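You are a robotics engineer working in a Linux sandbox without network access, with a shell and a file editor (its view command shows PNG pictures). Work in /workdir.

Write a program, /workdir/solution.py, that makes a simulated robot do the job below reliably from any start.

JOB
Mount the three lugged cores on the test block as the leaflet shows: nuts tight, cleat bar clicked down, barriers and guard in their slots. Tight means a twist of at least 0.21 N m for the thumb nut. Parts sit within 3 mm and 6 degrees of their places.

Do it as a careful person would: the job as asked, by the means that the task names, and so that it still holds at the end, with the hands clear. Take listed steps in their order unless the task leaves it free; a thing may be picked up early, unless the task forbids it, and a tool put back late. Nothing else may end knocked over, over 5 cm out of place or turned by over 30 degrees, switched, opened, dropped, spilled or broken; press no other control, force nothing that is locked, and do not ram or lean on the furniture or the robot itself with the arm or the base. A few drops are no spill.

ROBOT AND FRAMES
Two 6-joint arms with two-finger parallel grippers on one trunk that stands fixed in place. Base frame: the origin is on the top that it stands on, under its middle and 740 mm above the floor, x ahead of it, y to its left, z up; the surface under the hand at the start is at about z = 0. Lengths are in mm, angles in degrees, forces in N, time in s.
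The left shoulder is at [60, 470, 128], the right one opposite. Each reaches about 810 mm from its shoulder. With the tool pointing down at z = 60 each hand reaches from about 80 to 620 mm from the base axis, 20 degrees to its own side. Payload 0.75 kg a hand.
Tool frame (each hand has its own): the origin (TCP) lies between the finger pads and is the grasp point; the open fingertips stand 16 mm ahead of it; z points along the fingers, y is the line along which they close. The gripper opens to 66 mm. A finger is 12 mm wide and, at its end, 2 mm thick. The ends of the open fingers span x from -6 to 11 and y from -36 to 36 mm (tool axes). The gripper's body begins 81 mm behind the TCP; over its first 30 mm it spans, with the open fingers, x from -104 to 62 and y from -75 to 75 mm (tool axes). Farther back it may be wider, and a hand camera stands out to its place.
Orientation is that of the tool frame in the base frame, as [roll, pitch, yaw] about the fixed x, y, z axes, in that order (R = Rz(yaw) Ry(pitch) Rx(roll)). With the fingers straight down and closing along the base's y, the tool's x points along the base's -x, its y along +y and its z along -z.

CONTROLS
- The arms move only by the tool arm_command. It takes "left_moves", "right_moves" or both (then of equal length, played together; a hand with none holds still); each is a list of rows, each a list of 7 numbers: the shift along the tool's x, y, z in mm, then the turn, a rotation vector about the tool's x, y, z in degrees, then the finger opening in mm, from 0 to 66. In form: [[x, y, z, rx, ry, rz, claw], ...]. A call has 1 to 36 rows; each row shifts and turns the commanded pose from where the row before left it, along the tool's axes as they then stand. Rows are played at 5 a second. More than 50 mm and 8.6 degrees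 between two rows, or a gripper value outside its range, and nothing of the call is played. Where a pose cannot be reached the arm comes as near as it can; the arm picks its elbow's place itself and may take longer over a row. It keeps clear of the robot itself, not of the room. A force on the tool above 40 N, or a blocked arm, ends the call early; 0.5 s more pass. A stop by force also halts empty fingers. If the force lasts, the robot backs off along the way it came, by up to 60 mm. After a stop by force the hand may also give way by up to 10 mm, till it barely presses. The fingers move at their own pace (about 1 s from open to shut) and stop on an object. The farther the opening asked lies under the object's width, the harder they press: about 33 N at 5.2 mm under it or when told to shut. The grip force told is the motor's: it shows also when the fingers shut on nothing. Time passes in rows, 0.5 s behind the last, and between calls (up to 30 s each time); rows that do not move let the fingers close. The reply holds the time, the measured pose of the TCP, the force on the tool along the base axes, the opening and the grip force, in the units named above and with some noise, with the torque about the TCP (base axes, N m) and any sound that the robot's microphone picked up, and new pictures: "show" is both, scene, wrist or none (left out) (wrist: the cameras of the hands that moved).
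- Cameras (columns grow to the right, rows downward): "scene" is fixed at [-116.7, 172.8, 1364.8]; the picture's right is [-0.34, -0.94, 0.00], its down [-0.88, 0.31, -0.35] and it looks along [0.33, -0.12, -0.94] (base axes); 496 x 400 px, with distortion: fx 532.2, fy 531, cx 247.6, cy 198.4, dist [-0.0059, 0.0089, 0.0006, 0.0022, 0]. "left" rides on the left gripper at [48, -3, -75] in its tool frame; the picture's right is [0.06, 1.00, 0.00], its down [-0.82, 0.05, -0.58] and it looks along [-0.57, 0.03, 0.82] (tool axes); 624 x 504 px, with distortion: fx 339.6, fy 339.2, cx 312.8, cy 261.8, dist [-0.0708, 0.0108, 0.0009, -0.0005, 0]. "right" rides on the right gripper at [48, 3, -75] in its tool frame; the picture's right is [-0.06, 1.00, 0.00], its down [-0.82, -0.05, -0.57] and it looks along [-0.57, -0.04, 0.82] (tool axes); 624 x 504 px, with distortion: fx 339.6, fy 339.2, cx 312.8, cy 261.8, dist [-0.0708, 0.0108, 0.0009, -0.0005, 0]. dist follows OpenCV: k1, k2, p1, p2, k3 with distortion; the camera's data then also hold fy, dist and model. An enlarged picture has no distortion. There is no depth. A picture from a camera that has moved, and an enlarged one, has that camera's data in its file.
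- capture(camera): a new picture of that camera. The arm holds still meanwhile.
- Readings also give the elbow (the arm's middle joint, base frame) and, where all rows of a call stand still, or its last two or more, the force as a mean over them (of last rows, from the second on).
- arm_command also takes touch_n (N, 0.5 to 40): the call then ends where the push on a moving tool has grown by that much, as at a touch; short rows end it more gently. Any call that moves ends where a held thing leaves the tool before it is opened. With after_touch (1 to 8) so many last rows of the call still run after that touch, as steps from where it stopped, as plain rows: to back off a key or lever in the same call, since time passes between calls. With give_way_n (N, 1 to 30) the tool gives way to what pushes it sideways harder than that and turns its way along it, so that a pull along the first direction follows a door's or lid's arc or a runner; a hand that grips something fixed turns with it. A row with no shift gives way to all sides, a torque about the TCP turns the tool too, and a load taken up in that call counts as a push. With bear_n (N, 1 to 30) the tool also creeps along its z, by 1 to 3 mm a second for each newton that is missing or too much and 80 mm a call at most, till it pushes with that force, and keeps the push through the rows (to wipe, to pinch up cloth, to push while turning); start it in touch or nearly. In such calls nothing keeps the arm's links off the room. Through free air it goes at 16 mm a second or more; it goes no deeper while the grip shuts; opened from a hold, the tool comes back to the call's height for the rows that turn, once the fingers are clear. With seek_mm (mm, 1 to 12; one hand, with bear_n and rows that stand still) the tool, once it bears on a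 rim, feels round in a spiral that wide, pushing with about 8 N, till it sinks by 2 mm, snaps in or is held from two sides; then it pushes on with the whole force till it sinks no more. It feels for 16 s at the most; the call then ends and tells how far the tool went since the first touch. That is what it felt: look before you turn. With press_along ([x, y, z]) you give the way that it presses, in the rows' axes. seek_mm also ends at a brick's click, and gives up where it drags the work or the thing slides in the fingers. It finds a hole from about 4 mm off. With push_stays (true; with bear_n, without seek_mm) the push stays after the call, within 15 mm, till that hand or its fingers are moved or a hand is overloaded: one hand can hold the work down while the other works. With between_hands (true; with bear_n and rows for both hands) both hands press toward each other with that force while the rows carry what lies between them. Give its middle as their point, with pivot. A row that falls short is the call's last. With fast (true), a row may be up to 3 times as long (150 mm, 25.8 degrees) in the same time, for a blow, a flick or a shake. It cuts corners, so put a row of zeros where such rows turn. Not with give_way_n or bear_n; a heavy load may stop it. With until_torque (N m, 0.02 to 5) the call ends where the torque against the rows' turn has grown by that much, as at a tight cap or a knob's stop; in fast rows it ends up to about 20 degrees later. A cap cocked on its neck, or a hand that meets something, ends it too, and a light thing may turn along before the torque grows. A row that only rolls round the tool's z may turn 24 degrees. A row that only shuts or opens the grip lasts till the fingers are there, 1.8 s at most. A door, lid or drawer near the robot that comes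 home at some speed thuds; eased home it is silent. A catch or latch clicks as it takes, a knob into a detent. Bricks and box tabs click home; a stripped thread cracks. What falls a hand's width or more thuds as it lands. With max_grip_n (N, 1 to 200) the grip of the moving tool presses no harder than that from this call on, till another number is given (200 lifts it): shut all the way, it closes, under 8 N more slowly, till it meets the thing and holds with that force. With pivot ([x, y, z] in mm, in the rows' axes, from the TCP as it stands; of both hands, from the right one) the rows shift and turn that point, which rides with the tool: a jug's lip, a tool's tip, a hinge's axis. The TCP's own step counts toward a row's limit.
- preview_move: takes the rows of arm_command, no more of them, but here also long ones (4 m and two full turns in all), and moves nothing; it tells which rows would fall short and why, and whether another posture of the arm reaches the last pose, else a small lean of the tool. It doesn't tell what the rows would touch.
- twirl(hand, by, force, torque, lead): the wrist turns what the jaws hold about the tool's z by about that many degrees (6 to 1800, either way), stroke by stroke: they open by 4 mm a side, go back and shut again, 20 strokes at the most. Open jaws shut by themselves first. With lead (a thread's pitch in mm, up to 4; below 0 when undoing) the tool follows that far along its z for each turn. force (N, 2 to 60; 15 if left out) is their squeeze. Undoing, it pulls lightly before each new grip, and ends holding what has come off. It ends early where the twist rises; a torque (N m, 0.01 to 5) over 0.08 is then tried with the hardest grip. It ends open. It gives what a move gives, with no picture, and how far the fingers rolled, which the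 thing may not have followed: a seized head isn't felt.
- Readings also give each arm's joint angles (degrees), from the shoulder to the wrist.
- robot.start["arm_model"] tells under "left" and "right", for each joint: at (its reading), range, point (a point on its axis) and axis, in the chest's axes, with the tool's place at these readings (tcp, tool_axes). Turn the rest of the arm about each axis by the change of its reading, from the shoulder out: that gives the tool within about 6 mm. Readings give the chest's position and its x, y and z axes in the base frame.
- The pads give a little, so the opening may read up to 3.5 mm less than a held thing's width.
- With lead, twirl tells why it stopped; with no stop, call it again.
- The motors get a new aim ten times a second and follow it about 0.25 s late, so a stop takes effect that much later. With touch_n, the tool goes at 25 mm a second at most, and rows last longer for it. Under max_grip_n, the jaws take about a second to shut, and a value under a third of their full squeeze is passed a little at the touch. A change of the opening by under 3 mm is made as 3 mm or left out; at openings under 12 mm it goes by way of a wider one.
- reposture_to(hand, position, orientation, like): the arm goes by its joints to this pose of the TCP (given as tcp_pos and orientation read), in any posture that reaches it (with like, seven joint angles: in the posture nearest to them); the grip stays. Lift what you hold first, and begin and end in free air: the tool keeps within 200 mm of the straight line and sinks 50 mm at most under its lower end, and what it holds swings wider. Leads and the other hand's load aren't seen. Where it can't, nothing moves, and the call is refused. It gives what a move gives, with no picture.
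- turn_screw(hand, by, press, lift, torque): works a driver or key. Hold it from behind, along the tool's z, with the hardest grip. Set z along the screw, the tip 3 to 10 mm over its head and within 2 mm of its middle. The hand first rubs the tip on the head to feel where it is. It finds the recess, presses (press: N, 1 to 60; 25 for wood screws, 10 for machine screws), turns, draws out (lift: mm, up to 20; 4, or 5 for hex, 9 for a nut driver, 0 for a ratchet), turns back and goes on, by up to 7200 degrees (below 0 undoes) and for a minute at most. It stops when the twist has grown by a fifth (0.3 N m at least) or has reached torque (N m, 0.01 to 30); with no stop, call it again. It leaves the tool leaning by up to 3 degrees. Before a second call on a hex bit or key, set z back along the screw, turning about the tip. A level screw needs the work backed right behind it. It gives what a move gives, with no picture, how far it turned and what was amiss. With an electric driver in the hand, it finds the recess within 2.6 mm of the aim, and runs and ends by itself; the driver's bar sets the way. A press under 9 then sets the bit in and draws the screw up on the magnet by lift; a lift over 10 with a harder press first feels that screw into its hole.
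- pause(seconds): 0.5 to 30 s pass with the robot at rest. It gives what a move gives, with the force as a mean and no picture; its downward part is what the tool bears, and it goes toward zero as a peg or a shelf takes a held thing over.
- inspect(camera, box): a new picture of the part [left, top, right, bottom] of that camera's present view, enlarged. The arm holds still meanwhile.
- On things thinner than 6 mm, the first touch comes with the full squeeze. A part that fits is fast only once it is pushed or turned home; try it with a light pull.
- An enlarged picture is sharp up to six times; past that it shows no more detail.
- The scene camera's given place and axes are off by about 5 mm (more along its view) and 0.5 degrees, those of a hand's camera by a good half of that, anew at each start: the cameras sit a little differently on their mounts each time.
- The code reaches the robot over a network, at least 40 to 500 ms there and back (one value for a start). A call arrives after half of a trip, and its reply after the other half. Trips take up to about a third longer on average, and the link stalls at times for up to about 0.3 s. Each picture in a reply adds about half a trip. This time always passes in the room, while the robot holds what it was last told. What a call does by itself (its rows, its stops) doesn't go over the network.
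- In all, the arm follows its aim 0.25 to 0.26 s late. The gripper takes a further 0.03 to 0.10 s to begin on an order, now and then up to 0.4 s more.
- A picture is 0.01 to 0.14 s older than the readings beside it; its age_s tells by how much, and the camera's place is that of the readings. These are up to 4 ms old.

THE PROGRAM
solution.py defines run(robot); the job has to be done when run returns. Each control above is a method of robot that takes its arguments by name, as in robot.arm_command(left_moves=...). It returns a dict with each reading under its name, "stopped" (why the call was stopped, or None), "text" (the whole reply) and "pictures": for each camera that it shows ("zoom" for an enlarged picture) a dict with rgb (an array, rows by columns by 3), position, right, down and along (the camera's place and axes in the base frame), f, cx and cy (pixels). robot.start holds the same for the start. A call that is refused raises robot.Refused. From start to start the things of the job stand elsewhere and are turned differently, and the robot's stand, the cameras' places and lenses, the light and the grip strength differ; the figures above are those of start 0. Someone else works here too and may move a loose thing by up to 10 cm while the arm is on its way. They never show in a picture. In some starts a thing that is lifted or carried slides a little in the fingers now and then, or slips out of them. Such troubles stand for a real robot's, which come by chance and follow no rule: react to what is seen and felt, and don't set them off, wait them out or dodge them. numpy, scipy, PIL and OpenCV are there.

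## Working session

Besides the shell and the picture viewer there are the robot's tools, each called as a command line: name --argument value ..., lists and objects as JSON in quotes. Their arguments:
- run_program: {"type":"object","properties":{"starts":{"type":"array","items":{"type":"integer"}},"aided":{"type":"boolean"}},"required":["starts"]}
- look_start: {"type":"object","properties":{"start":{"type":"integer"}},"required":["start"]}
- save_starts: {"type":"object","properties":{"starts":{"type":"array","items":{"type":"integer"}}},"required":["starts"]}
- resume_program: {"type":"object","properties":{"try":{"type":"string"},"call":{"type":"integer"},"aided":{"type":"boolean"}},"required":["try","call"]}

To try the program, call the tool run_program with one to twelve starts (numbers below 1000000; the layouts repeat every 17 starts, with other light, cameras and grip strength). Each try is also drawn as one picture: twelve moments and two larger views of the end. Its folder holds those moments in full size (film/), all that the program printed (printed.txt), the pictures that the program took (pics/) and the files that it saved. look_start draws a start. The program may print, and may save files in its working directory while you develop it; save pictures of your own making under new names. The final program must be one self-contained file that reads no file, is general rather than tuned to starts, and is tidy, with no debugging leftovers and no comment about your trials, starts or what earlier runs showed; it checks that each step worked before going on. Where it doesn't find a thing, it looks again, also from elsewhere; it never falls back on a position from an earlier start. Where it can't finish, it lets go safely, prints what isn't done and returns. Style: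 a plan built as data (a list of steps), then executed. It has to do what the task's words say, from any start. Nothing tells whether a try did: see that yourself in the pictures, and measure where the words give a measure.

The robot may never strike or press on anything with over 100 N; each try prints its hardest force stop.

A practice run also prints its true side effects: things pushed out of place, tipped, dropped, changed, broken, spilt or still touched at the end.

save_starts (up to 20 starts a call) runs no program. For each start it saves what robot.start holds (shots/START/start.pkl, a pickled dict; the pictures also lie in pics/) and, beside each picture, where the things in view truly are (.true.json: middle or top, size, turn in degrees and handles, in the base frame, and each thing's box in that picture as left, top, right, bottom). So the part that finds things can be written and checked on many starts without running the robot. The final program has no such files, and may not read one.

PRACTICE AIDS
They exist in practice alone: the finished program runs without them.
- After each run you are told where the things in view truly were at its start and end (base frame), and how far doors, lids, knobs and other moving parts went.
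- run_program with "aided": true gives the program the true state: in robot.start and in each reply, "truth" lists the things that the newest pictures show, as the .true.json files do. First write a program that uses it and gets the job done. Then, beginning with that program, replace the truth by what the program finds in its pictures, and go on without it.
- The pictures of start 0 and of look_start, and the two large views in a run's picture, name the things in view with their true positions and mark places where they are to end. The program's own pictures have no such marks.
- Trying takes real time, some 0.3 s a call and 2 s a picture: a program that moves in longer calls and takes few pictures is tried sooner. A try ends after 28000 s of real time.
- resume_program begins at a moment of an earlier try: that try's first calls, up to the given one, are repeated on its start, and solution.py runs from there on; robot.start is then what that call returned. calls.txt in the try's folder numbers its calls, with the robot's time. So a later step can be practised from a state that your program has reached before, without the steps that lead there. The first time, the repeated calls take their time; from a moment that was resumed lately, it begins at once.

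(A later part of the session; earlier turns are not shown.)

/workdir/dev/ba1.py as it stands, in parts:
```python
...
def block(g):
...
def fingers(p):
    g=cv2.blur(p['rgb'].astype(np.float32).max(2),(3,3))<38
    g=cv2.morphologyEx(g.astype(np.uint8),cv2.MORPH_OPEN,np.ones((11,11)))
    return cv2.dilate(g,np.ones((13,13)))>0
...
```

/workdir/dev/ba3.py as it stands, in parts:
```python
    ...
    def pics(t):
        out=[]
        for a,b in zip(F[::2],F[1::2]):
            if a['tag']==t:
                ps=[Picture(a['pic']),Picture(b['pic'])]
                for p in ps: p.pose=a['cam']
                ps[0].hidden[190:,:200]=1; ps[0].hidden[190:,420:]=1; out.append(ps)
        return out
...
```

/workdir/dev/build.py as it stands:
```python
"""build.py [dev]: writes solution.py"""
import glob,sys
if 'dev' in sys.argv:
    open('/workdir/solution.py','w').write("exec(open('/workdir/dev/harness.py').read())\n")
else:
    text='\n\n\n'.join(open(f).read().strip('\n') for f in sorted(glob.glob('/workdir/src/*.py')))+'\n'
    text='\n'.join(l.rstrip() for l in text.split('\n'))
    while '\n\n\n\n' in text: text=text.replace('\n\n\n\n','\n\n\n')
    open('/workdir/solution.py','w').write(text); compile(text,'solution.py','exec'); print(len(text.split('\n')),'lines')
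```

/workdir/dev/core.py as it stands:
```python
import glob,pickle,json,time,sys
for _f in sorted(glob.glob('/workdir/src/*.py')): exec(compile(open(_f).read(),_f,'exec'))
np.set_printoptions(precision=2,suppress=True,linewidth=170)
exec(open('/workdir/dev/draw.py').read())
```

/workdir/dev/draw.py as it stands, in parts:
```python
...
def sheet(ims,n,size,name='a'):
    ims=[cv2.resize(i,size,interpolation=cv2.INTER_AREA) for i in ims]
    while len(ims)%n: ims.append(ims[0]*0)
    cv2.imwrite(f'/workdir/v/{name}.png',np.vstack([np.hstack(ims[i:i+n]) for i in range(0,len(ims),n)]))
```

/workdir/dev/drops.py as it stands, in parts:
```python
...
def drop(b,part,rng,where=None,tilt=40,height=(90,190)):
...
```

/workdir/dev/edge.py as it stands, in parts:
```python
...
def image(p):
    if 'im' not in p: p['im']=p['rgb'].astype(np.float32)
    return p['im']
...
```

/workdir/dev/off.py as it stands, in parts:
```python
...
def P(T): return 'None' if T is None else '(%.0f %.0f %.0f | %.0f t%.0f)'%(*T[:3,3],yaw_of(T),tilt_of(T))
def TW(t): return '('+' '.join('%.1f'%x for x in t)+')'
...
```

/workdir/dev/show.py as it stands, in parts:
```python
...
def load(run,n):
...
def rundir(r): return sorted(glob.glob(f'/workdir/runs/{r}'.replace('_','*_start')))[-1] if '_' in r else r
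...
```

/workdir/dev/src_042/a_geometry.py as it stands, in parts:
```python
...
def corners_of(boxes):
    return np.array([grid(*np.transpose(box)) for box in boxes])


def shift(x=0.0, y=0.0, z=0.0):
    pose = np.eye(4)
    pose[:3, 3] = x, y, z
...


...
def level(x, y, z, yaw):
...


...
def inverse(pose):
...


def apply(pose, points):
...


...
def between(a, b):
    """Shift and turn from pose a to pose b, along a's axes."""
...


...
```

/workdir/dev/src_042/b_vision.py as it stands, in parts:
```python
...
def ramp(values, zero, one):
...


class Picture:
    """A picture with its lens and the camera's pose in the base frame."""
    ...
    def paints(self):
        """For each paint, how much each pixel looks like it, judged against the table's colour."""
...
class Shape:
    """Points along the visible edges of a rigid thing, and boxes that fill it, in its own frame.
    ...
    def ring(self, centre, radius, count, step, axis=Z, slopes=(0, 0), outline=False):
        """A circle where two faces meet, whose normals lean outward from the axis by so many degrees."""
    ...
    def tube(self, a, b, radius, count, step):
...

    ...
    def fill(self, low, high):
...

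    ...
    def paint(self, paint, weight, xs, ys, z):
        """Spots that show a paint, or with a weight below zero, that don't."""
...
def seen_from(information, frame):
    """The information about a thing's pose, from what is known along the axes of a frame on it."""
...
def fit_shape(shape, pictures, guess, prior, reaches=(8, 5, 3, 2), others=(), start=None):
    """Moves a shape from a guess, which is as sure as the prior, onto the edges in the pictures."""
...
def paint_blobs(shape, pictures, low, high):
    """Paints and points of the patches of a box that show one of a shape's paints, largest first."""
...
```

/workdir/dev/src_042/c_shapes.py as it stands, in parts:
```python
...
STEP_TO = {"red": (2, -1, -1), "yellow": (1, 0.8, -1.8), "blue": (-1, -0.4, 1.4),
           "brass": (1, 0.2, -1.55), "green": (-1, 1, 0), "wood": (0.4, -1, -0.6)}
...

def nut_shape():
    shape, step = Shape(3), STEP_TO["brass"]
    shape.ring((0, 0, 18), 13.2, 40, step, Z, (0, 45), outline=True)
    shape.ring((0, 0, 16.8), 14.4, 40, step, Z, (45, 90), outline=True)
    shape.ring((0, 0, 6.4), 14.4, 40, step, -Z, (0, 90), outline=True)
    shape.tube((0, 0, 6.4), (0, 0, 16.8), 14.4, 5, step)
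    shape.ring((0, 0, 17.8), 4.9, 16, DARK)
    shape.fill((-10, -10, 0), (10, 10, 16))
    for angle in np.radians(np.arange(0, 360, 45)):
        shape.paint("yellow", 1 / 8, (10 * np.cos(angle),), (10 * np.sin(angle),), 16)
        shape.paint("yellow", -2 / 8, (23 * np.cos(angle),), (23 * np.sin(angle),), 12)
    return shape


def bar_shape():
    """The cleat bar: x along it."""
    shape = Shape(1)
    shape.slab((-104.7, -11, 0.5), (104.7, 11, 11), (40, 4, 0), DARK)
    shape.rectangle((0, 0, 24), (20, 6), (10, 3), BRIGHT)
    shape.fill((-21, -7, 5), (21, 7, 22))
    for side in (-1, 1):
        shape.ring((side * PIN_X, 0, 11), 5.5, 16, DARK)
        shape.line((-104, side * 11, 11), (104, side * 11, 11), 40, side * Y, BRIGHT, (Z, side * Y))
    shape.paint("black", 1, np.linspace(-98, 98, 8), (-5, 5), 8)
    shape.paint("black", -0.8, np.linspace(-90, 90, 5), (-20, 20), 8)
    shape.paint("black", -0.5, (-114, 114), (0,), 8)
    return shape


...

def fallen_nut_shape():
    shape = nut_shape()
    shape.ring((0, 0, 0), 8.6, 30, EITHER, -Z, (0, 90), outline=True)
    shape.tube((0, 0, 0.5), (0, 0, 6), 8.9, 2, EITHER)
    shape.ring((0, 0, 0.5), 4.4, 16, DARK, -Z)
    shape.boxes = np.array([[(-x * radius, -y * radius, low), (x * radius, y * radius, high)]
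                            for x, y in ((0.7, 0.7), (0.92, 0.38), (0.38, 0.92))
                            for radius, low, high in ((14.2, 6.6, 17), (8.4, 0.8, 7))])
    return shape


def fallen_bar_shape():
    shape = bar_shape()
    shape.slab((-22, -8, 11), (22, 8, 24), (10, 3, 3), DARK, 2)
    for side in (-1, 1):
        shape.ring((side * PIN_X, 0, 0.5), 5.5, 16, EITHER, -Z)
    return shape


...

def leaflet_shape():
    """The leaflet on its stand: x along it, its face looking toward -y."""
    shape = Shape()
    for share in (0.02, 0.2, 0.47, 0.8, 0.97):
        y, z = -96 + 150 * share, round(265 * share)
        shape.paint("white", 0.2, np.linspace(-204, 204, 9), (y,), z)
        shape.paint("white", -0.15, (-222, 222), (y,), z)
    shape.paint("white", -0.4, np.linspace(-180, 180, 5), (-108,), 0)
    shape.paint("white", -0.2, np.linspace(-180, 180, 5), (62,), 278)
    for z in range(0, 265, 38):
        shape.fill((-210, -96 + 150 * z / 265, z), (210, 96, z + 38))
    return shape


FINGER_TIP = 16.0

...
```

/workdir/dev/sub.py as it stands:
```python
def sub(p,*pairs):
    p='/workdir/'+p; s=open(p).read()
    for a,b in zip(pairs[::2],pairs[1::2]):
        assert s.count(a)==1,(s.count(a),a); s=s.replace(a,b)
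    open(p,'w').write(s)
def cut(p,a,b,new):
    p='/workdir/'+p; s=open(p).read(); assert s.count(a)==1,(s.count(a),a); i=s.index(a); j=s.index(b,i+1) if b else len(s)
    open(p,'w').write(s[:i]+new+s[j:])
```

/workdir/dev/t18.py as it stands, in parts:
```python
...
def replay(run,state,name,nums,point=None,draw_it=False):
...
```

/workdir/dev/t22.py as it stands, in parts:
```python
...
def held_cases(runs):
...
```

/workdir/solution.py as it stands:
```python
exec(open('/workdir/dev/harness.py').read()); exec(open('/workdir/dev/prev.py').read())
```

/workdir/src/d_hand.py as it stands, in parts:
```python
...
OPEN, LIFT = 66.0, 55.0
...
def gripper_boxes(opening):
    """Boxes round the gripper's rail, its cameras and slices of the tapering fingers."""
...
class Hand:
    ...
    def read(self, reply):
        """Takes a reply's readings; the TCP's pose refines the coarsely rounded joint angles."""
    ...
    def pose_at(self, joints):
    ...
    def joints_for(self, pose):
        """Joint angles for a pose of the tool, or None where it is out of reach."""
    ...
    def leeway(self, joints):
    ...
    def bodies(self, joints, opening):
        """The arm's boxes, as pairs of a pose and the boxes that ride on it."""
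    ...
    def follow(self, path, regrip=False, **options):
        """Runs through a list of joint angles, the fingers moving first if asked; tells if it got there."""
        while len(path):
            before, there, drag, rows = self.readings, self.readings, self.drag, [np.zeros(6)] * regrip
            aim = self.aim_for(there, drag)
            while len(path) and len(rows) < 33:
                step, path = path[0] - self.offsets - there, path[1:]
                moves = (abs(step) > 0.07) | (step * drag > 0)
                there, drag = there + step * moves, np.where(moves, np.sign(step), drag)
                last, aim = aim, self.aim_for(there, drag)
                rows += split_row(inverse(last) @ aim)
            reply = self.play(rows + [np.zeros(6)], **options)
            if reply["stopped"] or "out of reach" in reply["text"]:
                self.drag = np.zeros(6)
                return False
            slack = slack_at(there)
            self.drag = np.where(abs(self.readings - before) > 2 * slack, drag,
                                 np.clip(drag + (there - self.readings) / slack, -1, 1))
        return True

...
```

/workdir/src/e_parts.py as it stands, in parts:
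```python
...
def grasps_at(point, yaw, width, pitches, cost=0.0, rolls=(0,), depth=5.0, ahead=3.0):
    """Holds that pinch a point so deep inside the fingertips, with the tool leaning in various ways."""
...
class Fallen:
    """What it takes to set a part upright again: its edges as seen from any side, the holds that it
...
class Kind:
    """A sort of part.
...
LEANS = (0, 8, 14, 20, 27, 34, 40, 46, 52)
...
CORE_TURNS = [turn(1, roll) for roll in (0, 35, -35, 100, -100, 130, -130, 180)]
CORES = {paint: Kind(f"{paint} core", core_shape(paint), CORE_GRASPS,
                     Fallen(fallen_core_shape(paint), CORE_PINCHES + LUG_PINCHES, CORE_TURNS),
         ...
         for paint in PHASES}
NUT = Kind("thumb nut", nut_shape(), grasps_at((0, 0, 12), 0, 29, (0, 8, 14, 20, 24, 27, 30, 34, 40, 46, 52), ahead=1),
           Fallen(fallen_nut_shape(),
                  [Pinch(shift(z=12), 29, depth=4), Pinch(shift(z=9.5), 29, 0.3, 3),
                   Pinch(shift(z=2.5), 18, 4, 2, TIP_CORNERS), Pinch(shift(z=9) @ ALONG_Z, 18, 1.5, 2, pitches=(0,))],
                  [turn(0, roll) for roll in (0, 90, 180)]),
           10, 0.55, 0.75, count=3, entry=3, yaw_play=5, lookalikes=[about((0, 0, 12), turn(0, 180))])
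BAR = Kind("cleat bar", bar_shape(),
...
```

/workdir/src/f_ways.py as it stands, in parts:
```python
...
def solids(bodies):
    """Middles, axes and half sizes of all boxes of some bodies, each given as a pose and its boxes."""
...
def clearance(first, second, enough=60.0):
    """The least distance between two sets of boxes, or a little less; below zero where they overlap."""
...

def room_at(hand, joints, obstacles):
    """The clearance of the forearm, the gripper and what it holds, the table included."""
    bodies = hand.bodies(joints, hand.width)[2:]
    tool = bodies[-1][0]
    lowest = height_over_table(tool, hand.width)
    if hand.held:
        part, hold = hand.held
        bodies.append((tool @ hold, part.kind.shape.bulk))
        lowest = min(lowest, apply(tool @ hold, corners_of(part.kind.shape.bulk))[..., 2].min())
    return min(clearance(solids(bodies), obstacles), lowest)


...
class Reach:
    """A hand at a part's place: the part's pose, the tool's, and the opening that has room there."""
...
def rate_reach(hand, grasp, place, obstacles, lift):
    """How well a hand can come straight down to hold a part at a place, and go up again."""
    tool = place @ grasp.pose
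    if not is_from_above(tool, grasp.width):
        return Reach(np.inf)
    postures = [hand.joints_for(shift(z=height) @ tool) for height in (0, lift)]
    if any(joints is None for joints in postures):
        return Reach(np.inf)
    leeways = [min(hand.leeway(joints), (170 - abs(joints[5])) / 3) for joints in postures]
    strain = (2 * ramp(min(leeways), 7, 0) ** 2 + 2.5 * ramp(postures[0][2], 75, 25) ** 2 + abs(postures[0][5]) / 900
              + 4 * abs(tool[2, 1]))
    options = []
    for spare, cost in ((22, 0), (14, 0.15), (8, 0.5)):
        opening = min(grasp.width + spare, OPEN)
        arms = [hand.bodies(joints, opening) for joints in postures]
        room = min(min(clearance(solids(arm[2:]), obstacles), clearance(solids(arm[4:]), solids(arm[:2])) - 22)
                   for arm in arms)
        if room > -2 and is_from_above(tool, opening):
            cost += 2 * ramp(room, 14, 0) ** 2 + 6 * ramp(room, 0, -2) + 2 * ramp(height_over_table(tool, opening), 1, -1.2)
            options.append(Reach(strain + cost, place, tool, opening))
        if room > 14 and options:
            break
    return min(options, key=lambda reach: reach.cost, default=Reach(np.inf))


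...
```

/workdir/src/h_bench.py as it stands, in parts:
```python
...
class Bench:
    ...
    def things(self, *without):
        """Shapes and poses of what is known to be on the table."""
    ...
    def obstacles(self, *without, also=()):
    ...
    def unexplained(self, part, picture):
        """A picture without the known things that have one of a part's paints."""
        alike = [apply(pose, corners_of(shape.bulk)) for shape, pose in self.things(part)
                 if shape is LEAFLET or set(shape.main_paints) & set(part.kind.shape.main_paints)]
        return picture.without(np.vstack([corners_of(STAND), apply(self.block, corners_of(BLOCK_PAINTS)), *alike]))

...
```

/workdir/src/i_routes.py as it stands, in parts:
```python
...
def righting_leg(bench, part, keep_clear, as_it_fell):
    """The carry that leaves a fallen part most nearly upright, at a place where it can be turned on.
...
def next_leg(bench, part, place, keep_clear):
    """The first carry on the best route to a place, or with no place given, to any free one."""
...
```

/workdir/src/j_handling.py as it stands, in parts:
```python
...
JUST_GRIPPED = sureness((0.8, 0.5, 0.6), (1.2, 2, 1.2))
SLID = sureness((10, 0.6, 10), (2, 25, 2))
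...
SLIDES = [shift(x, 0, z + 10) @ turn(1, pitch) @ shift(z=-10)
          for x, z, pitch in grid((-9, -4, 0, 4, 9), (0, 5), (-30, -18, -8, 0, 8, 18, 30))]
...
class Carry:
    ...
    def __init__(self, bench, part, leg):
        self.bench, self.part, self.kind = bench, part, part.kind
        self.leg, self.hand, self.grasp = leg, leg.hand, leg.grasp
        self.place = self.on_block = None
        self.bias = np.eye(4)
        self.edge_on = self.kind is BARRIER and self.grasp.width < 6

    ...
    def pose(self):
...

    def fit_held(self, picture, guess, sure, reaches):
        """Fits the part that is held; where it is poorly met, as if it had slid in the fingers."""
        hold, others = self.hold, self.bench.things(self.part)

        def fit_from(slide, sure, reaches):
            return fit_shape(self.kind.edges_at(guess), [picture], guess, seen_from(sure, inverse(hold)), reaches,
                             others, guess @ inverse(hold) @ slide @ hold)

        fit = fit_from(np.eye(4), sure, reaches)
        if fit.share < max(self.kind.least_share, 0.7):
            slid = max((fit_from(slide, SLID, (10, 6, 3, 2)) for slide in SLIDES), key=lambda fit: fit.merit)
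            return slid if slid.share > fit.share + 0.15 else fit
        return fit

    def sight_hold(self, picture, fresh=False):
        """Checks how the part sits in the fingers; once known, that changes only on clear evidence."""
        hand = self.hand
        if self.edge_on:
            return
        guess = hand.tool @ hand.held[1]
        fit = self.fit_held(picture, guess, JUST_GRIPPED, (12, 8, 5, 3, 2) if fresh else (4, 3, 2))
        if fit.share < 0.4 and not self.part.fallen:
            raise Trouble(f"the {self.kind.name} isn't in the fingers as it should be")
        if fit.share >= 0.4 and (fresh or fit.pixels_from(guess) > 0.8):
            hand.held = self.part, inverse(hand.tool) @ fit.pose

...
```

```bash
cd /workdir; python3 - <<'E'
exec(open('/workdir/dev/sub.py').read())
cut('src/c_shapes.py','def nut_shape():','def bar_shape','''def nut_shape():
    """A thumb nut: z up from its hub to its knurled head."""
    shape, step = Shape(1), STEP_TO["brass"]
    shape.ring((0, 0, 18), 13.2, 40, step, Z, (0, 45), outline=True)
    shape.ring((0, 0, 16.8), 14.4, 40, step, Z, (45, 90), outline=True)
    shape.ring((0, 0, 6.4), 14.4, 40, step, -Z, (0, 90), outline=True)
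    shape.tube((0, 0, 6.4), (0, 0, 16.8), 14.4, 5, step)
    shape.ring((0, 0, 17.8), 4.9, 16, DARK)
    shape.ring((0, 0, 0), 8.6, 30, EITHER, -Z, (0, 90), outline=True)
    shape.tube((0, 0, 0.5), (0, 0, 6), 8.9, 2, EITHER)
    shape.ring((0, 0, 0.5), 4.4, 16, DARK, -Z)
    for x, y in ((0.7, 0.7), (0.92, 0.38), (0.38, 0.92)):
        for radius, low, high in ((14.2, 6.6, 17), (8.4, 0.8, 7)):
            shape.fill((-x * radius, -y * radius, low), (x * radius, y * radius, high))
    for angle in np.radians(np.arange(0, 360, 45)):
        shape.paint("yellow", 1 / 8, (10 * np.cos(angle),), (10 * np.sin(angle),), 16)
        shape.paint("yellow", -2 / 8, (23 * np.cos(angle),), (23 * np.sin(angle),), 12)
    return shape


''')
cut('src/c_shapes.py','def fallen_nut_shape():','def fallen_bar_shape','')
sub('src/e_parts.py','''NUT = Kind("thumb nut", nut_shape(), grasps_at((0, 0, 12), 0, 29, (0, 8, 14, 20, 24, 27, 30, 34, 40, 46, 52), ahead=1),
           Fallen(fallen_nut_shape(),''','''NUT = Kind("thumb nut", nut_shape(), NUT_GRASPS,
           Fallen(nut_shape(),''','           10, 0.55, 0.75, count=3','           6, 0.55, 0.75, count=3',
'CORES = {paint','''NUT_GRASPS = [replace(grasp, cost=grasp.cost + ramp(grasp.pose[0, 2], 0.4, 0.8))
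              for grasp in grasps_at((0, 0, 12), 0, 29, (*LEANS, 24, 30), ahead=1)]
CORES = {paint''')
sub('src/j_handling.py','return slid if slid.share > fit.share + 0.15 else fit','return slid if slid.share > np.clip(0.72, fit.share + 0.15, fit.share + 0.35) else fit')
E
cd dev; cat > t24.py <<'E'
from t22 import *
C=held_cases(['/workdir/runs/043_start44'])
for d,n,guess,tool in C:
    hold=inverse(tool)@guess; g=min(NUT.grasps,key=lambda g:gap(g.pose,inverse(hold))[1]); print(n,'lean %.0f'%np.degrees(np.arctan2(hold[0,2],-hold[2,2])),'cost %.1f'%g.cost,TW(g.pose[:3,2]),end=' ')
    p=show.load(d,n); f=fit_shape(NUT.shape,[p],guess,seen_from(JUST_GRIPPED,inverse(hold)),(4,3,2))
    s=max((fit_shape(NUT.shape,[p],guess,seen_from(SLID,inverse(hold)),(10,6,3,2),(),guess@inverse(hold)@sl@hold) for sl in SLIDES),key=lambda f:f.merit)
    print(f.met,f.seen,'slid',s.met,s.seen,TW(between(tool@hold,s.pose)))
E
OMP_NUM_THREADS=1 python3 t24.py; ls /workdir/runs/043_start44/p | sort -n | awk -F. '$1>420 && $1<440' | xargs; python3 show.py 043_44 431 433 435 raw=1 z=0.8
```

```text
288 lean -27 cost 1.2 (0.5 0.0 -0.9) 51 60 slid 51 60 (-0.6 -0.4 0.2 -0.4 0.9 -0.1)
290 lean -27 cost 1.2 (0.5 0.0 -0.9) 40 60 slid 42 60 (-0.9 0.2 0.3 0.1 0.9 0.1)
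292 lean -27 cost 1.2 (0.5 0.0 -0.9) 45 59 slid 47 61 (-0.7 0.2 0.3 0.7 0.7 0.0)
294 lean -27 cost 1.2 (0.5 0.0 -0.9) 43 61 slid 44 61 (-0.8 0.1 0.3 0.7 0.6 -0.1)
299 lean -27 cost 1.2 (0.5 0.0 -0.9) 46 60 slid 48 62 (-0.6 0.1 0.1 0.2 0.9 0.0)
391 lean -46 cost 2.6 (0.7 0.0 -0.7) 38 67 slid 40 67 (-0.6 -0.2 -0.1 -0.0 0.8 -0.2)
393 lean -47 cost 2.6 (0.7 0.0 -0.7) 42 64 slid 44 64 (-0.5 0.2 0.4 -0.2 -1.8 0.2)
395 lean -47 cost 2.6 (0.7 0.0 -0.7) 36 67 slid 37 60 (10.9 -0.3 -5.2 0.1 7.8 -0.4)
397 lean -47 cost 2.6 (0.7 0.0 -0.7) 38 67 slid 46 61 (13.0 -1.2 -5.9 -1.6 6.9 -0.8)
403 lean -42 cost 2.2 (0.6 0.0 -0.8) 20 64 slid 32 42 (6.3 0.1 -0.5 1.3 21.5 0.1)
406 lean -50 cost 3.1 (0.8 0.0 -0.6) 19 51 slid 41 55 (9.3 -0.5 1.4 -0.5 -2.5 -0.4)
408 lean -47 cost 2.6 (0.7 0.0 -0.7) 35 61 slid 46 73 (2.0 -0.4 -0.3 1.9 -0.3 -1.7)
416 lean -46 cost 2.6 (0.7 0.0 -0.7) 37 75 slid 32 41 (-20.5 -0.2 0.8 -0.9 23.9 -0.2)
424.pkl 426.pkl 428.pkl 430.pkl 432.pkl 435.pkl 437.pkl 439.pklTraceback (most recent call last):
  File "/workdir/dev/show.py", line 12, in <module>
    p=load(run,int(a)); best={}
  File "/workdir/dev/show.py", line 4, in load
    d=pickle.load(open(f'{run}/p/{n}.pkl','rb')); p=Picture({**d['data'],'rgb':cv2.imdecode(d['jpg'],1)},d['table']); p.pose=d['pose']; p.hidden=cv2.imdecode(d['hidden'],0); p.d=d; return p
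                  ~~~~^^^^^^^^^^^^^^^^^^^^^^^^^
FileNotFoundError: [Errno 2] No such file or directory: '/workdir/runs/043_start44/p/431.pkl'
```

```bash
cd /workdir; python3 - <<'E'
exec(open('/workdir/dev/sub.py').read())
sub('src/j_handling.py','''    def fit_held(self, picture, guess, sure, reaches):
        """Fits the part that is held; where it is poorly met, as if it had slid in the fingers."""''',
'''    def fit_held(self, picture, guess, sure, reaches, usual_share=1.0):
        """Fits the part that is held; where it is met worse than usual, as if it had slid in the fingers."""''',
'if fit.share < max(self.kind.least_share, 0.7):','if fit.share < min(max(self.kind.least_share, 0.7), usual_share - 0.15):',
'''        fit = self.fit_held(picture, guess, JUST_GRIPPED, (12, 8, 5, 3, 2) if fresh else (4, 3, 2))
''','''        fit = self.fit_held(picture, guess, JUST_GRIPPED, (12, 8, 5, 3, 2) if fresh else (4, 3, 2), self.usual_share)
        if fresh:
            self.usual_share = fit.share
''','        self.bias = np.eye(4)\n','        self.bias, self.usual_share = np.eye(4), 1.0\n')
E
cd dev; python3 show.py 043_44 430 432 435 raw=1 z=0.8
```

```text
(no output)
```

View /workdir/v/a.png

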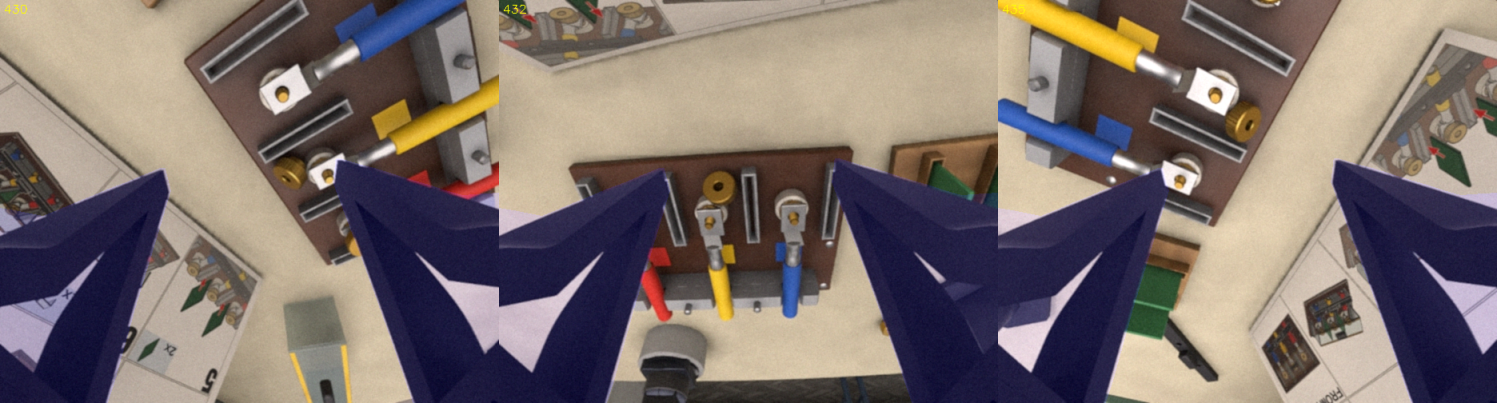

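```bash
cd /workdir/dev; cat > t25.py <<'E'
from t18 import *
b=load('043_start44/state_4.pkl'); d=show.rundir('043_44'); pics=[]
for n in (430,432,435):
    q=show.load(d,n); p=Picture.__new__(Picture); p.__dict__.update(q.__dict__); pics.append(p)
part=[p for p in b.parts if p.kind is NUT and not p.mounted and p.pose[1,3]>-200][0]; part.pose=None
masked=[b.unexplained(part,p) for p in pics]
ims=[np.uint8(np.dstack([m.hidden*120,m.paints['yellow']*255,p.image[...,1]*.5])) for m,p in zip(masked,pics)]
sheet(ims,3,(500,404))
pt=np.array([321,-140,16.]); print([(len(x[1]),TW(x[1].mean(0))) for x in paint_blobs(NUT.shape,masked,(*pt[:2]-110,2),(*pt[:2]+110,110))])
E
OMP_NUM_THREADS=1 python3 t25.py
```

```text
[]
```

View /workdir/v/a.png

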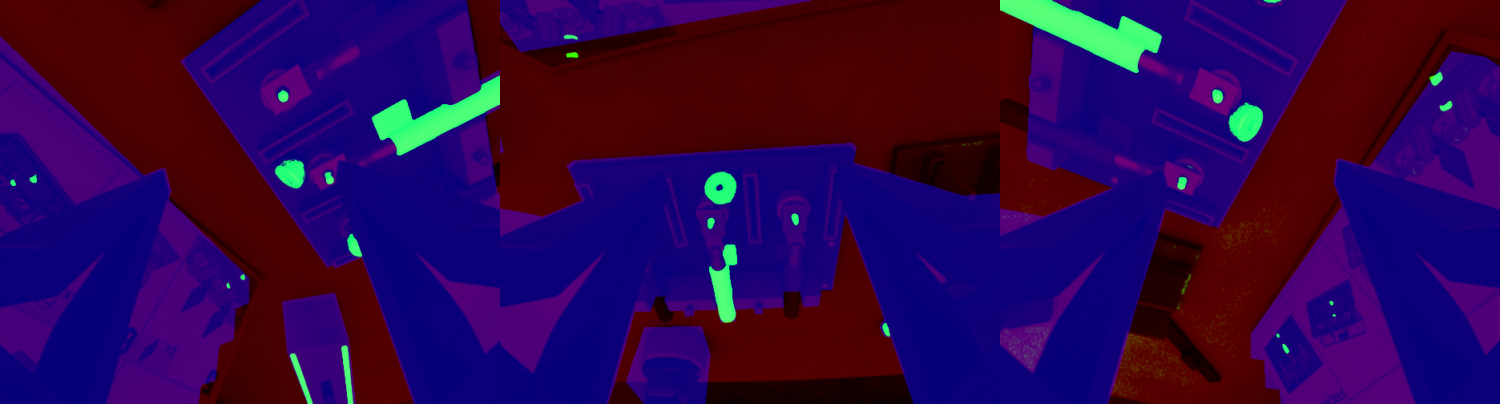

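```bash
cd /workdir/dev; python3 - <<'E'
exec(open('/workdir/dev/sub.py').read())
sub('src/h_bench.py','''        alike = [apply(pose, corners_of(shape.bulk)) for shape, pose in self.things(part)
''','''        alike = [apply(pose, corners_of(shape.bulk)) for shape, pose in self.things(part)[1:]
''')
E
cat > t26.py <<'E'
from off import *
for f in sorted(glob.glob('/workdir/runs/0[34]*_start*/state_0.pkl')):
    if f<'/workdir/runs/036': continue
    i=int(f.split('start')[1].split('/')[0]); st=pickle.load(open(f,'rb'))['bench']
    t=[x for x in json.load(open(f'/workdir/shots/{i%17}/pics/000_scene.true.json'))['things'] if x['name']=='leaflet']
    if not t or st['leaflet'] is None: print(f[14:26],'none',bool(t)); continue
    t=t[0]; print(f[14:26],i%17,TW(between(level(*t['centre'][:2],0,t['yaw']),st['leaflet'])[[0,1,5]]),t['size'],TW(st['scene_error'][:2,3]))
E
OMP_NUM_THREADS=1 python3 t26.py
```

```text
036_start20/ none False
036_start23/ 6 (-2.7 10.4 1.0) [420.0, 193.0, 265.0] (0.7 -0.1)
036_start27/ 10 (-3.2 11.4 0.0) [420.0, 193.0, 265.0] (6.3 12.3)
036_start33/ 16 (-0.5 6.7 -1.0) [420.0, 193.0, 265.0] (1.0 -7.2)
039_start14/ 14 (-5.8 6.7 1.0) [420.0, 193.0, 265.0] (10.4 -8.5)
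039_start15/ 15 (-2.4 13.4 -0.0) [420.0, 193.0, 265.0] (10.3 9.4)
040_start14/ 14 (-5.9 6.5 1.0) [420.0, 193.0, 265.0] (10.2 -8.4)
040_start15/ 15 (-2.1 12.8 -0.0) [420.0, 193.0, 265.0] (9.7 9.1)
041_start10/ 10 (13.0 18.9 -1.0) [420.0, 193.0, 265.0] (-13.7 18.4)
041_start14/ 14 (-5.6 6.2 1.0) [420.0, 193.0, 265.0] (9.9 -8.7)
041_start4/s 4 (1.2 3.1 -0.0) [420.0, 193.0, 265.0] (18.1 -9.2)
041_start7/s 7 (-4.7 1.8 -1.0) [420.0, 193.0, 265.0] (-1.6 3.1)
043_start16/ 16 (-1.9 15.8 -1.0) [420.0, 193.0, 265.0] (-3.2 12.9)
043_start22/ 5 (-4.2 18.6 -0.0) [420.0, 193.0, 265.0] (20.6 -6.5)
043_start24/ 7 (-5.9 7.4 -1.0) [420.0, 193.0, 265.0] (-9.4 7.0)
043_start30/ 13 (-2.0 10.5 1.0) [420.0, 193.0, 265.0] (2.8 -0.3)
043_start32/ 15 (-2.8 14.4 -0.0) [420.0, 193.0, 265.0] (5.9 -0.8)
043_start44/ 10 (14.3 13.7 -2.0) [420.0, 193.0, 265.0] (-5.4 0.4)
```

```bash
cd /workdir; python3 - <<'E'
exec(open('/workdir/dev/sub.py').read())
cut('src/c_shapes.py','def leaflet_shape():','FINGER_TIP = ','''def leaflet_shape():
    """The leaflet on its stand: x along it, its face looking toward -y."""
    shape = Shape(6)
    for share in (0.02, 0.2, 0.47, 0.8, 0.97):
        y, z = -86 + 150 * share, round(265 * share)
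        shape.paint("white", 0.2, np.linspace(-204, 204, 9), (y,), z)
        shape.paint("white", -0.15, (-222, 222), (y,), z)
    shape.paint("white", -0.4, np.linspace(-180, 180, 5), (-98,), 0)
    shape.paint("white", -0.2, np.linspace(-180, 180, 5), (72,), 278)
    for z in range(0, 265, 19):
        shape.fill((-210, -96 + 150 * z / 265, z), (210, 96, z + 19))
    return shape


''')
sub('src/f_ways.py','''def room_at(hand, joints, obstacles):''','''def room_at_base(hand, joints):
    """How far the gripper is from the space that the robot keeps free round the arm's own base."""
    corners = apply(hand.pose_at(joints - hand.offsets), corners_of(gripper_boxes(OPEN)))
    x, y, z = (corners - hand.shoulder * (1, 1, 0)).T
    return np.hypot(np.maximum(np.hypot(x, y) - 80, 0), np.maximum(z - 70, 0)).min() - 27


def room_at(hand, joints, obstacles):''',
'return min(clearance(solids(bodies), obstacles), lowest)','return min(clearance(solids(bodies), obstacles), lowest, room_at_base(hand, joints) + 12)',
'''    leeways = [min''','''    at_base = min(room_at_base(hand, joints) for joints in postures)
    if at_base < -6:
        return Reach(np.inf)
    leeways = [min''','''              + 4 * abs(tool[2, 1]))''','''              + 4 * abs(tool[2, 1]) + 5 * ramp(at_base, 8, -6) ** 2)''')
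sub('src/d_hand.py','''            if reply["stopped"] or "out of reach" in reply["text"]:
''','''            short = "out of reach" in reply["text"] and gap(self.pose_at(self.readings), self.pose_at(there))[0] > 14
            if reply["stopped"] or short:
''')
E
cat > dev/t19.py <<'E'
exec(open('/workdir/dev/off.py').read())
for st in ('041_start10','043_start44','036_start27'):
  b=load(st+'/state_0.pkl'); b0=load('041_start10/state_3.pkl'); b.parts=b0.parts; b.surveyed=True
  for p in b.parts:
    if p.kind is NUT:
        t=time.time(); l=next_leg(b,p,b.block@PLAN[3].place@shift(z=7),()); h=l.hand
        j=h.joints_for(l.pick.tool)
        print(P(p.pose),h.side,'%.1f %.1f'%(l.pick.cost,l.drop.cost),l.last,TW(l.pick.tool[:3,2]*100),'side-on' if l.grasp.pose[0,2]>.3 else '','room %.1f'%clearance(solids(h.bodies(j,l.pick.opening)[2:]),b.obstacles(p)),'base %.1f'%room_at_base(h,j),'lee %.1f'%h.leeway(j),l.pick.opening,'%.1fs'%(time.time()-t))
E
OMP_NUM_THREADS=1 python3 dev/t19.py | cut -c1-260; cd dev; OMP_NUM_THREADS=1 python3 - <<'E'
from t18 import *
b=load('043_start44/state_4.pkl')
import t18
def ld(x): 
    b=load('043_start44/state_4.pkl'); [p for p in b.parts if p.kind is NUT and not p.mounted and p.pose[1,3]>-200][0].pose=None; return b
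t18.load=ld
b,part=replay('043_44','4','thumb nut',[430,432,435],(321,-140,16),True)
b.calm_scene=None
t=time.time(); l=righting_leg(b,part,(),True); print(l.hand.side,l.pick.cost,l.drop.cost,P(l.drop.place),l.grasp.width,time.time()-t)
E
```

```text
(37 -331 -1 | -1 t0) right 5.2 1.6 True (-43.3 -57.5 -69.5) side-on room 11.2 base -0.2 lee 0.4 43 6.5s
(14 -116 -1 | -4 t0) right 2.2 1.6 True (-70.9 12.3 -69.5) side-on room 12.2 base 155.0 lee 3.3 43 7.3s
(81 -45 -1 | 3 t0) right 3.9 0.6 True (-40.6 2.2 -91.4)  room 1.9 base 238.8 lee 0.3 51 7.1s
(37 -331 -1 | -1 t0) right 5.6 1.6 True (-43.3 -57.5 -69.5) side-on room 11.2 base -1.1 lee 0.4 43 6.0s
(14 -116 -1 | -4 t0) right 2.2 1.6 True (-70.9 12.3 -69.5) side-on room 12.2 base 154.1 lee 3.2 43 6.1s
(81 -45 -1 | 3 t0) right 3.9 0.6 True (-40.6 2.2 -91.4)  room 1.9 base 238.3 lee 0.2 51 7.0s
(37 -331 -1 | -1 t0) right 5.3 1.6 True (-43.3 -57.5 -69.5) side-on room 11.2 base -0.5 lee 0.4 43 7.5s
(14 -116 -1 | -4 t0) right 2.2 1.6 True (-70.9 12.3 -69.5) side-on room 12.2 base 154.7 lee 3.2 43 6.8s
(81 -45 -1 | 3 t0) right 3.9 0.6 True (-40.6 2.2 -91.4)  room 1.9 base 238.8 lee 0.2 51 7.8s
043_44 thumb nut [430, 432, 435] (290 -113 19 | -115 t53) True 4.8s
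right 2.472473026295619 0.11119312885982935 (250 160 0 | -90 t0) 29 27.903760194778442
```

```bash
cd /workdir; python3 dev/build.py dev
```

```text
(no output)
```

run_program --starts '[44,10,27,61]' --aided true

```text
start 44: the program ran to its end; ended at 1951 s after 761 calls; force stops 0; side effects: none; picture: runs/046_start44/film.png
truly, at the start (base frame, mm): lugged core middle [252.0, 126.0, 9.0], turned -53.0 degrees; lugged core middle [116.0, 271.0, 9.0], turned 40.0 degrees; lugged core middle [251.0, 280.0, 9.0], turned -5.0 degrees; phase barrier middle [276.0, -302.0, 42.0], turned -85.0 degrees; phase barrier middle [281.0, -361.0, 42.0], turned -85.0 degrees; terminal guard middle [408.0, 197.0, 47.0], turned -108.0 degrees; thumb nut middle [78.0, -46.0, 9.0], turned 147.0 degrees; thumb nut middle [34.0, -331.0, 9.0], turned -93.0 degrees; thumb nut middle [10.0, -115.0, 9.0], turned 70.0 degrees; cleat bar middle [386.0, -501.0, 12.0], turned 134.0 degrees; slotted plywood holder middle [278.0, -331.0, 13.0], turned -85.0 degrees; leaflet middle [518.0, -183.0, 133.0], turned -83.0 degrees
truly, at the end (base frame, mm): lugged core middle [206.0, -100.0, 41.0], turned -90.0 degrees; lugged core middle [207.0, -175.0, 41.0], turned -90.0 degrees; lugged core middle [207.0, -25.0, 41.0], turned -90.0 degrees; phase barrier middle [270.0, -62.0, 42.0], turned -90.0 degrees; phase barrier middle [270.0, -138.0, 42.0], turned -90.0 degrees; terminal guard middle [271.0, -101.0, 59.0], turned -90.0 degrees; thumb nut middle [270.0, -25.0, 45.0], turned 128.0 degrees; thumb nut middle [270.0, -175.0, 45.0], turned 174.0 degrees; thumb nut middle [270.0, -100.0, 45.0], turned 44.0 degrees; cleat bar middle [165.0, -100.0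, 63.0], turned -90.0 degrees; slotted plywood holder middle [278.0, -331.0, 13.0], turned -85.0 degrees; leaflet middle [518.0, -183.0, 133.0], turned -83.0 degrees

start 10: the program ran to its end; ended at 1791 s after 665 calls; force stops 0; side effects: none; picture: runs/046_start10/film.png
truly, at the start (base frame, mm): lugged core middle [252.0, 126.0, 9.0], turned -53.0 degrees; lugged core middle [116.0, 271.0, 9.0], turned 40.0 degrees; lugged core middle [251.0, 280.0, 9.0], turned -5.0 degrees; phase barrier middle [276.0, -302.0, 42.0], turned -85.0 degrees; phase barrier middle [281.0, -361.0, 42.0], turned -85.0 degrees; terminal guard middle [408.0, 197.0, 47.0], turned -108.0 degrees; thumb nut middle [78.0, -46.0, 9.0], turned 147.0 degrees; thumb nut middle [34.0, -331.0, 9.0], turned -93.0 degrees; thumb nut middle [10.0, -115.0, 9.0], turned 70.0 degrees; cleat bar middle [386.0, -501.0, 12.0], turned 134.0 degrees; leaflet middle [518.0, -183.0, 133.0], turned -83.0 degrees; slotted plywood holder middle [278.0, -331.0, 13.0], turned -85.0 degrees
truly, at the end (base frame, mm): lugged core middle [207.0, -100.0, 41.0], turned -90.0 degrees; lugged core middle [208.0, -174.0, 41.0], turned -90.0 degrees; lugged core middle [207.0, -25.0, 41.0], turned -90.0 degrees; phase barrier middle [270.0, -63.0, 42.0], turned -90.0 degrees; phase barrier middle [270.0, -138.0, 42.0], turned -90.0 degrees; terminal guard middle [271.0, -100.0, 59.0], turned -90.0 degrees; thumb nut middle [270.0, -25.0, 45.0], turned 135.0 degrees; thumb nut middle [270.0, -175.0, 45.0], turned -174.0 degrees; thumb nut middle [270.0, -100.0, 45.0], turned 48.0 degrees; cleat bar middle [165.0, -100.0, 63.0], turned -90.0 degrees; slotted plywood holder middle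 [278.0, -331.0, 13.0], turned -85.0 degrees; leaflet middle [518.0, -183.0, 133.0], turned -83.0 degrees

start 27: the program ran to its end; ended at 1755 s after 698 calls; force stops 0; side effects: none; picture: runs/046_start27/film.png
truly, at the start (base frame, mm): lugged core middle [252.0, 126.0, 9.0], turned -53.0 degrees; lugged core middle [116.0, 271.0, 9.0], turned 40.0 degrees; lugged core middle [251.0, 280.0, 9.0], turned -5.0 degrees; phase barrier middle [276.0, -302.0, 42.0], turned -85.0 degrees; phase barrier middle [281.0, -361.0, 42.0], turned -85.0 degrees; terminal guard middle [408.0, 197.0, 47.0], turned -108.0 degrees; thumb nut middle [78.0, -46.0, 9.0], turned 147.0 degrees; thumb nut middle [34.0, -331.0, 9.0], turned -93.0 degrees; thumb nut middle [10.0, -115.0, 9.0], turned 70.0 degrees; cleat bar middle [386.0, -501.0, 12.0], turned 134.0 degrees; leaflet middle [518.0, -183.0, 133.0], turned -83.0 degrees; slotted plywood holder middle [278.0, -331.0, 13.0], turned -85.0 degrees
truly, at the end (base frame, mm): lugged core middle [206.0, -100.0, 41.0], turned -90.0 degrees; lugged core middle [206.0, -175.0, 41.0], turned -90.0 degrees; lugged core middle [207.0, -25.0, 41.0], turned -90.0 degrees; phase barrier middle [270.0, -62.0, 42.0], turned -90.0 degrees; phase barrier middle [270.0, -138.0, 42.0], turned -90.0 degrees; terminal guard middle [271.0, -101.0, 59.0], turned -90.0 degrees; thumb nut middle [270.0, -25.0, 45.0], turned 130.0 degrees; thumb nut middle [270.0, -175.0, 45.0], turned 176.0 degrees; thumb nut middle [270.0, -100.0, 45.0], turned 40.0 degrees; cleat bar middle [165.0, -100.0, 63.0], turned -90.0 degrees; slotted plywood holder middle [278.0, -332.0, 13.0], turned -85.0 degrees; leaflet middle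 [518.0, -183.0, 133.0], turned -83.0 degrees

start 61: the program ran to its end; ended at 1969 s after 736 calls; force stops 0; side effects: none; picture: runs/046_start61/film.png
truly, at the start (base frame, mm): lugged core middle [252.0, 126.0, 9.0], turned -53.0 degrees; lugged core middle [116.0, 271.0, 9.0], turned 40.0 degrees; lugged core middle [251.0, 280.0, 9.0], turned -5.0 degrees; phase barrier middle [276.0, -302.0, 42.0], turned -85.0 degrees; phase barrier middle [281.0, -361.0, 42.0], turned -85.0 degrees; terminal guard middle [408.0, 197.0, 47.0], turned -108.0 degrees; thumb nut middle [78.0, -46.0, 9.0], turned 147.0 degrees; thumb nut middle [34.0, -331.0, 9.0], turned -93.0 degrees; thumb nut middle [10.0, -115.0, 9.0], turned 70.0 degrees; cleat bar middle [386.0, -501.0, 12.0], turned 134.0 degrees; leaflet middle [518.0, -183.0, 133.0], turned -83.0 degrees; slotted plywood holder middle [278.0, -331.0, 13.0], turned -85.0 degrees
truly, at the end (base frame, mm): lugged core middle [206.0, -100.0, 41.0], turned -90.0 degrees; lugged core middle [206.0, -175.0, 41.0], turned -90.0 degrees; lugged core middle [207.0, -25.0, 41.0], turned -90.0 degrees; phase barrier middle [270.0, -62.0, 42.0], turned -91.0 degrees; phase barrier middle [269.0, -138.0, 42.0], turned -90.0 degrees; terminal guard middle [271.0, -101.0, 59.0], turned -90.0 degrees; thumb nut middle [270.0, -25.0, 45.0], turned 139.0 degrees; thumb nut middle [270.0, -175.0, 45.0], turned 178.0 degrees; thumb nut middle [270.0, -100.0, 45.0], turned 37.0 degrees; cleat bar middle [165.0, -100.0, 63.0], turned -90.0 degrees; slotted plywood holder middle [278.0, -331.0, 13.0], turned -85.0 degrees; leaflet middle [518.0, -183.0, 133.0], turned -83.0 degrees
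```

```bash
cd /workdir; cat solution.py; for r in 046 043; do for d in runs/${r}_start*; do echo "== $d"; grep -E "TROUBLE|GO_IN F|STOP|robot's body|FALLEN" $d/log.txt | grep -v until_torque | cut -c1-170 | head -8; done; done | head -70
```

```text
exec(open('/workdir/dev/harness.py').read())
== runs/046_start10
[428 1200]   arm_command right   5  right hand out of reach, approached as far as the arm can: row 2 (row 2: the arm would meet the robot's body; short by 5.0 mm and 0.0 
[430 1202]   arm_command right   7  right hand out of reach, approached as far as the arm can: row 1 (row 1: the arm would meet the robot's body; short by 8.0 mm and 1.0 
== runs/046_start27
[431 1141]   arm_command right   5  right hand out of reach, approached as far as the arm can: row 1 (row 1: the arm would meet the robot's body; short by 8.0 mm and 0.0 
[433 1142]   arm_command right   9  right hand out of reach, approached as far as the arm can: row 1 (row 1: the arm would meet the robot's body; short by 7.0 mm and 1.0 
[672 1710]  GO_IN False (6.0 2.0 15.5 0.5 -1.2 0.2) F [3.0, -8.7, 11.4]
== runs/046_start44
[514 1364]   arm_command right   6  right hand out of reach, approached as far as the arm can: row 5 (row 5: the arm would meet the robot's body; short by 6.0 mm and 0.0 
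[516 1365]   arm_command right   4  right hand out of reach, approached as far as the arm can: row 1 (row 1: the arm would meet the robot's body; short by 4.0 mm and 0.0 
== runs/046_start61
[85 235]   arm_command left [252.1, 283.8, 40.3]  7 STOP stopped in row 7 (left hand): the held thing left the tool; the commanded pose is now the measured one stopped in
[85 235] TROUBLE in pick_up : the red core slipped out of the fingers
[96 264] FALLEN red core (245.4 248.7 16.0) -> (250.7 283.0 0.1 | -7.3 t2.6) False ('truth', [249.0, 282.0, 9.0], 0, '(251.1 283.0 7.6)')
[482 1335]   arm_command right   5  right hand out of reach, approached as far as the arm can: row 1 (row 1: the arm would meet the robot's body; short by 4.0 mm and 0.0 
[484 1336]   arm_command right   9  right hand out of reach, approached as far as the arm can: row 1 (row 1: the arm would meet the robot's body; short by 7.0 mm and 1.0 
== runs/043_start16
== runs/043_start22
[59 162]   arm_command left   13  left hand out of reach, approached as far as the arm can: row 12 (row 12: the arm would meet the robot's body; short by 4.0 mm and 1.0 d
[59 162] TROUBLE in move : the left arm was stopped on its way
[65 174]   arm_command left   6  left hand out of reach, approached as far as the arm can: row 1 (row 1: the arm would meet the robot's body; short by 5.0 mm and 0.0 degr
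[67 176]   arm_command left   9  left hand out of reach, approached as far as the arm can: row 1 (row 1: the arm would meet the robot's body; short by 8.0 mm and 1.0 degr
[68 177]   arm_command left   5  left hand out of reach, approached as far as the arm can: row 1 (row 1: the arm would meet the robot's body; short by 10.0 mm and 0.0 deg
[68 177] TROUBLE in settle : the left arm can't get there
[74 189]   arm_command left   5  left hand out of reach, approached as far as the arm can: row 2 (row 2: the arm would meet the robot's body; short by 7.0 mm and 1.0 degr
[76 191]   arm_command left   8  left hand out of reach, approached as far as the arm can: row 1 (row 1: the arm would meet the robot's body; short by 8.0 mm and 1.0 degr
== runs/043_start24
[96 243] TROUBLE in sight_part : the yellow core is no longer where it was
[300 762] TROUBLE in sight_part : the thumb nut is no longer where it was
== runs/043_start30
[575 1437] TROUBLE in sight_part : the barrier is no longer where it was
== runs/043_start32
== runs/043_start44
[403 985]  GO_IN False (17.3 -1.1 -0.2 0.8 7.1 -0.3) F [1.6, 1.8, 7.6]
[420 1012] TROUBLE in check : the thumb nut doesn't sit in its place
[435 1047] FALLEN thumb nut (321.3 -140.4 16.0) -> None False ('truth', [([270.0, -25.0, 45.0], 0), ([34.0, -331.0, 9.0], 0), ([294.0, -112.0, 24.0], 52)])
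[542 1317] FALLEN thumb nut (470.3 129.8 16.0) -> None False ('truth', [([270.0, -25.0, 45.0], 0), ([34.0, -331.0, 9.0], 0), ([294.0, -112.0, 24.0], 52)])
[548 1330] FALLEN thumb nut (411.1 196.2 16.0) -> None False ('truth', [([270.0, -25.0, 45.0], 0), ([34.0, -331.0, 9.0], 0), ([294.0, -112.0, 24.0], 52)])
[561 1374]   arm_command right   11  right hand out of reach, approached as far as the arm can: row 10 (row 10: the arm would meet the robot's body; short by 3.0 mm and 2
[561 1374] TROUBLE in move : the right arm was stopped on its way
[575 1411] FALLEN thumb nut (320.9 -140.7 16.0) -> None False ('truth', [([270.0, -25.0, 45.0], 0), ([34.0, -331.0, 9.0], 0), ([294.0, -112.0, 24.0], 52)])
```

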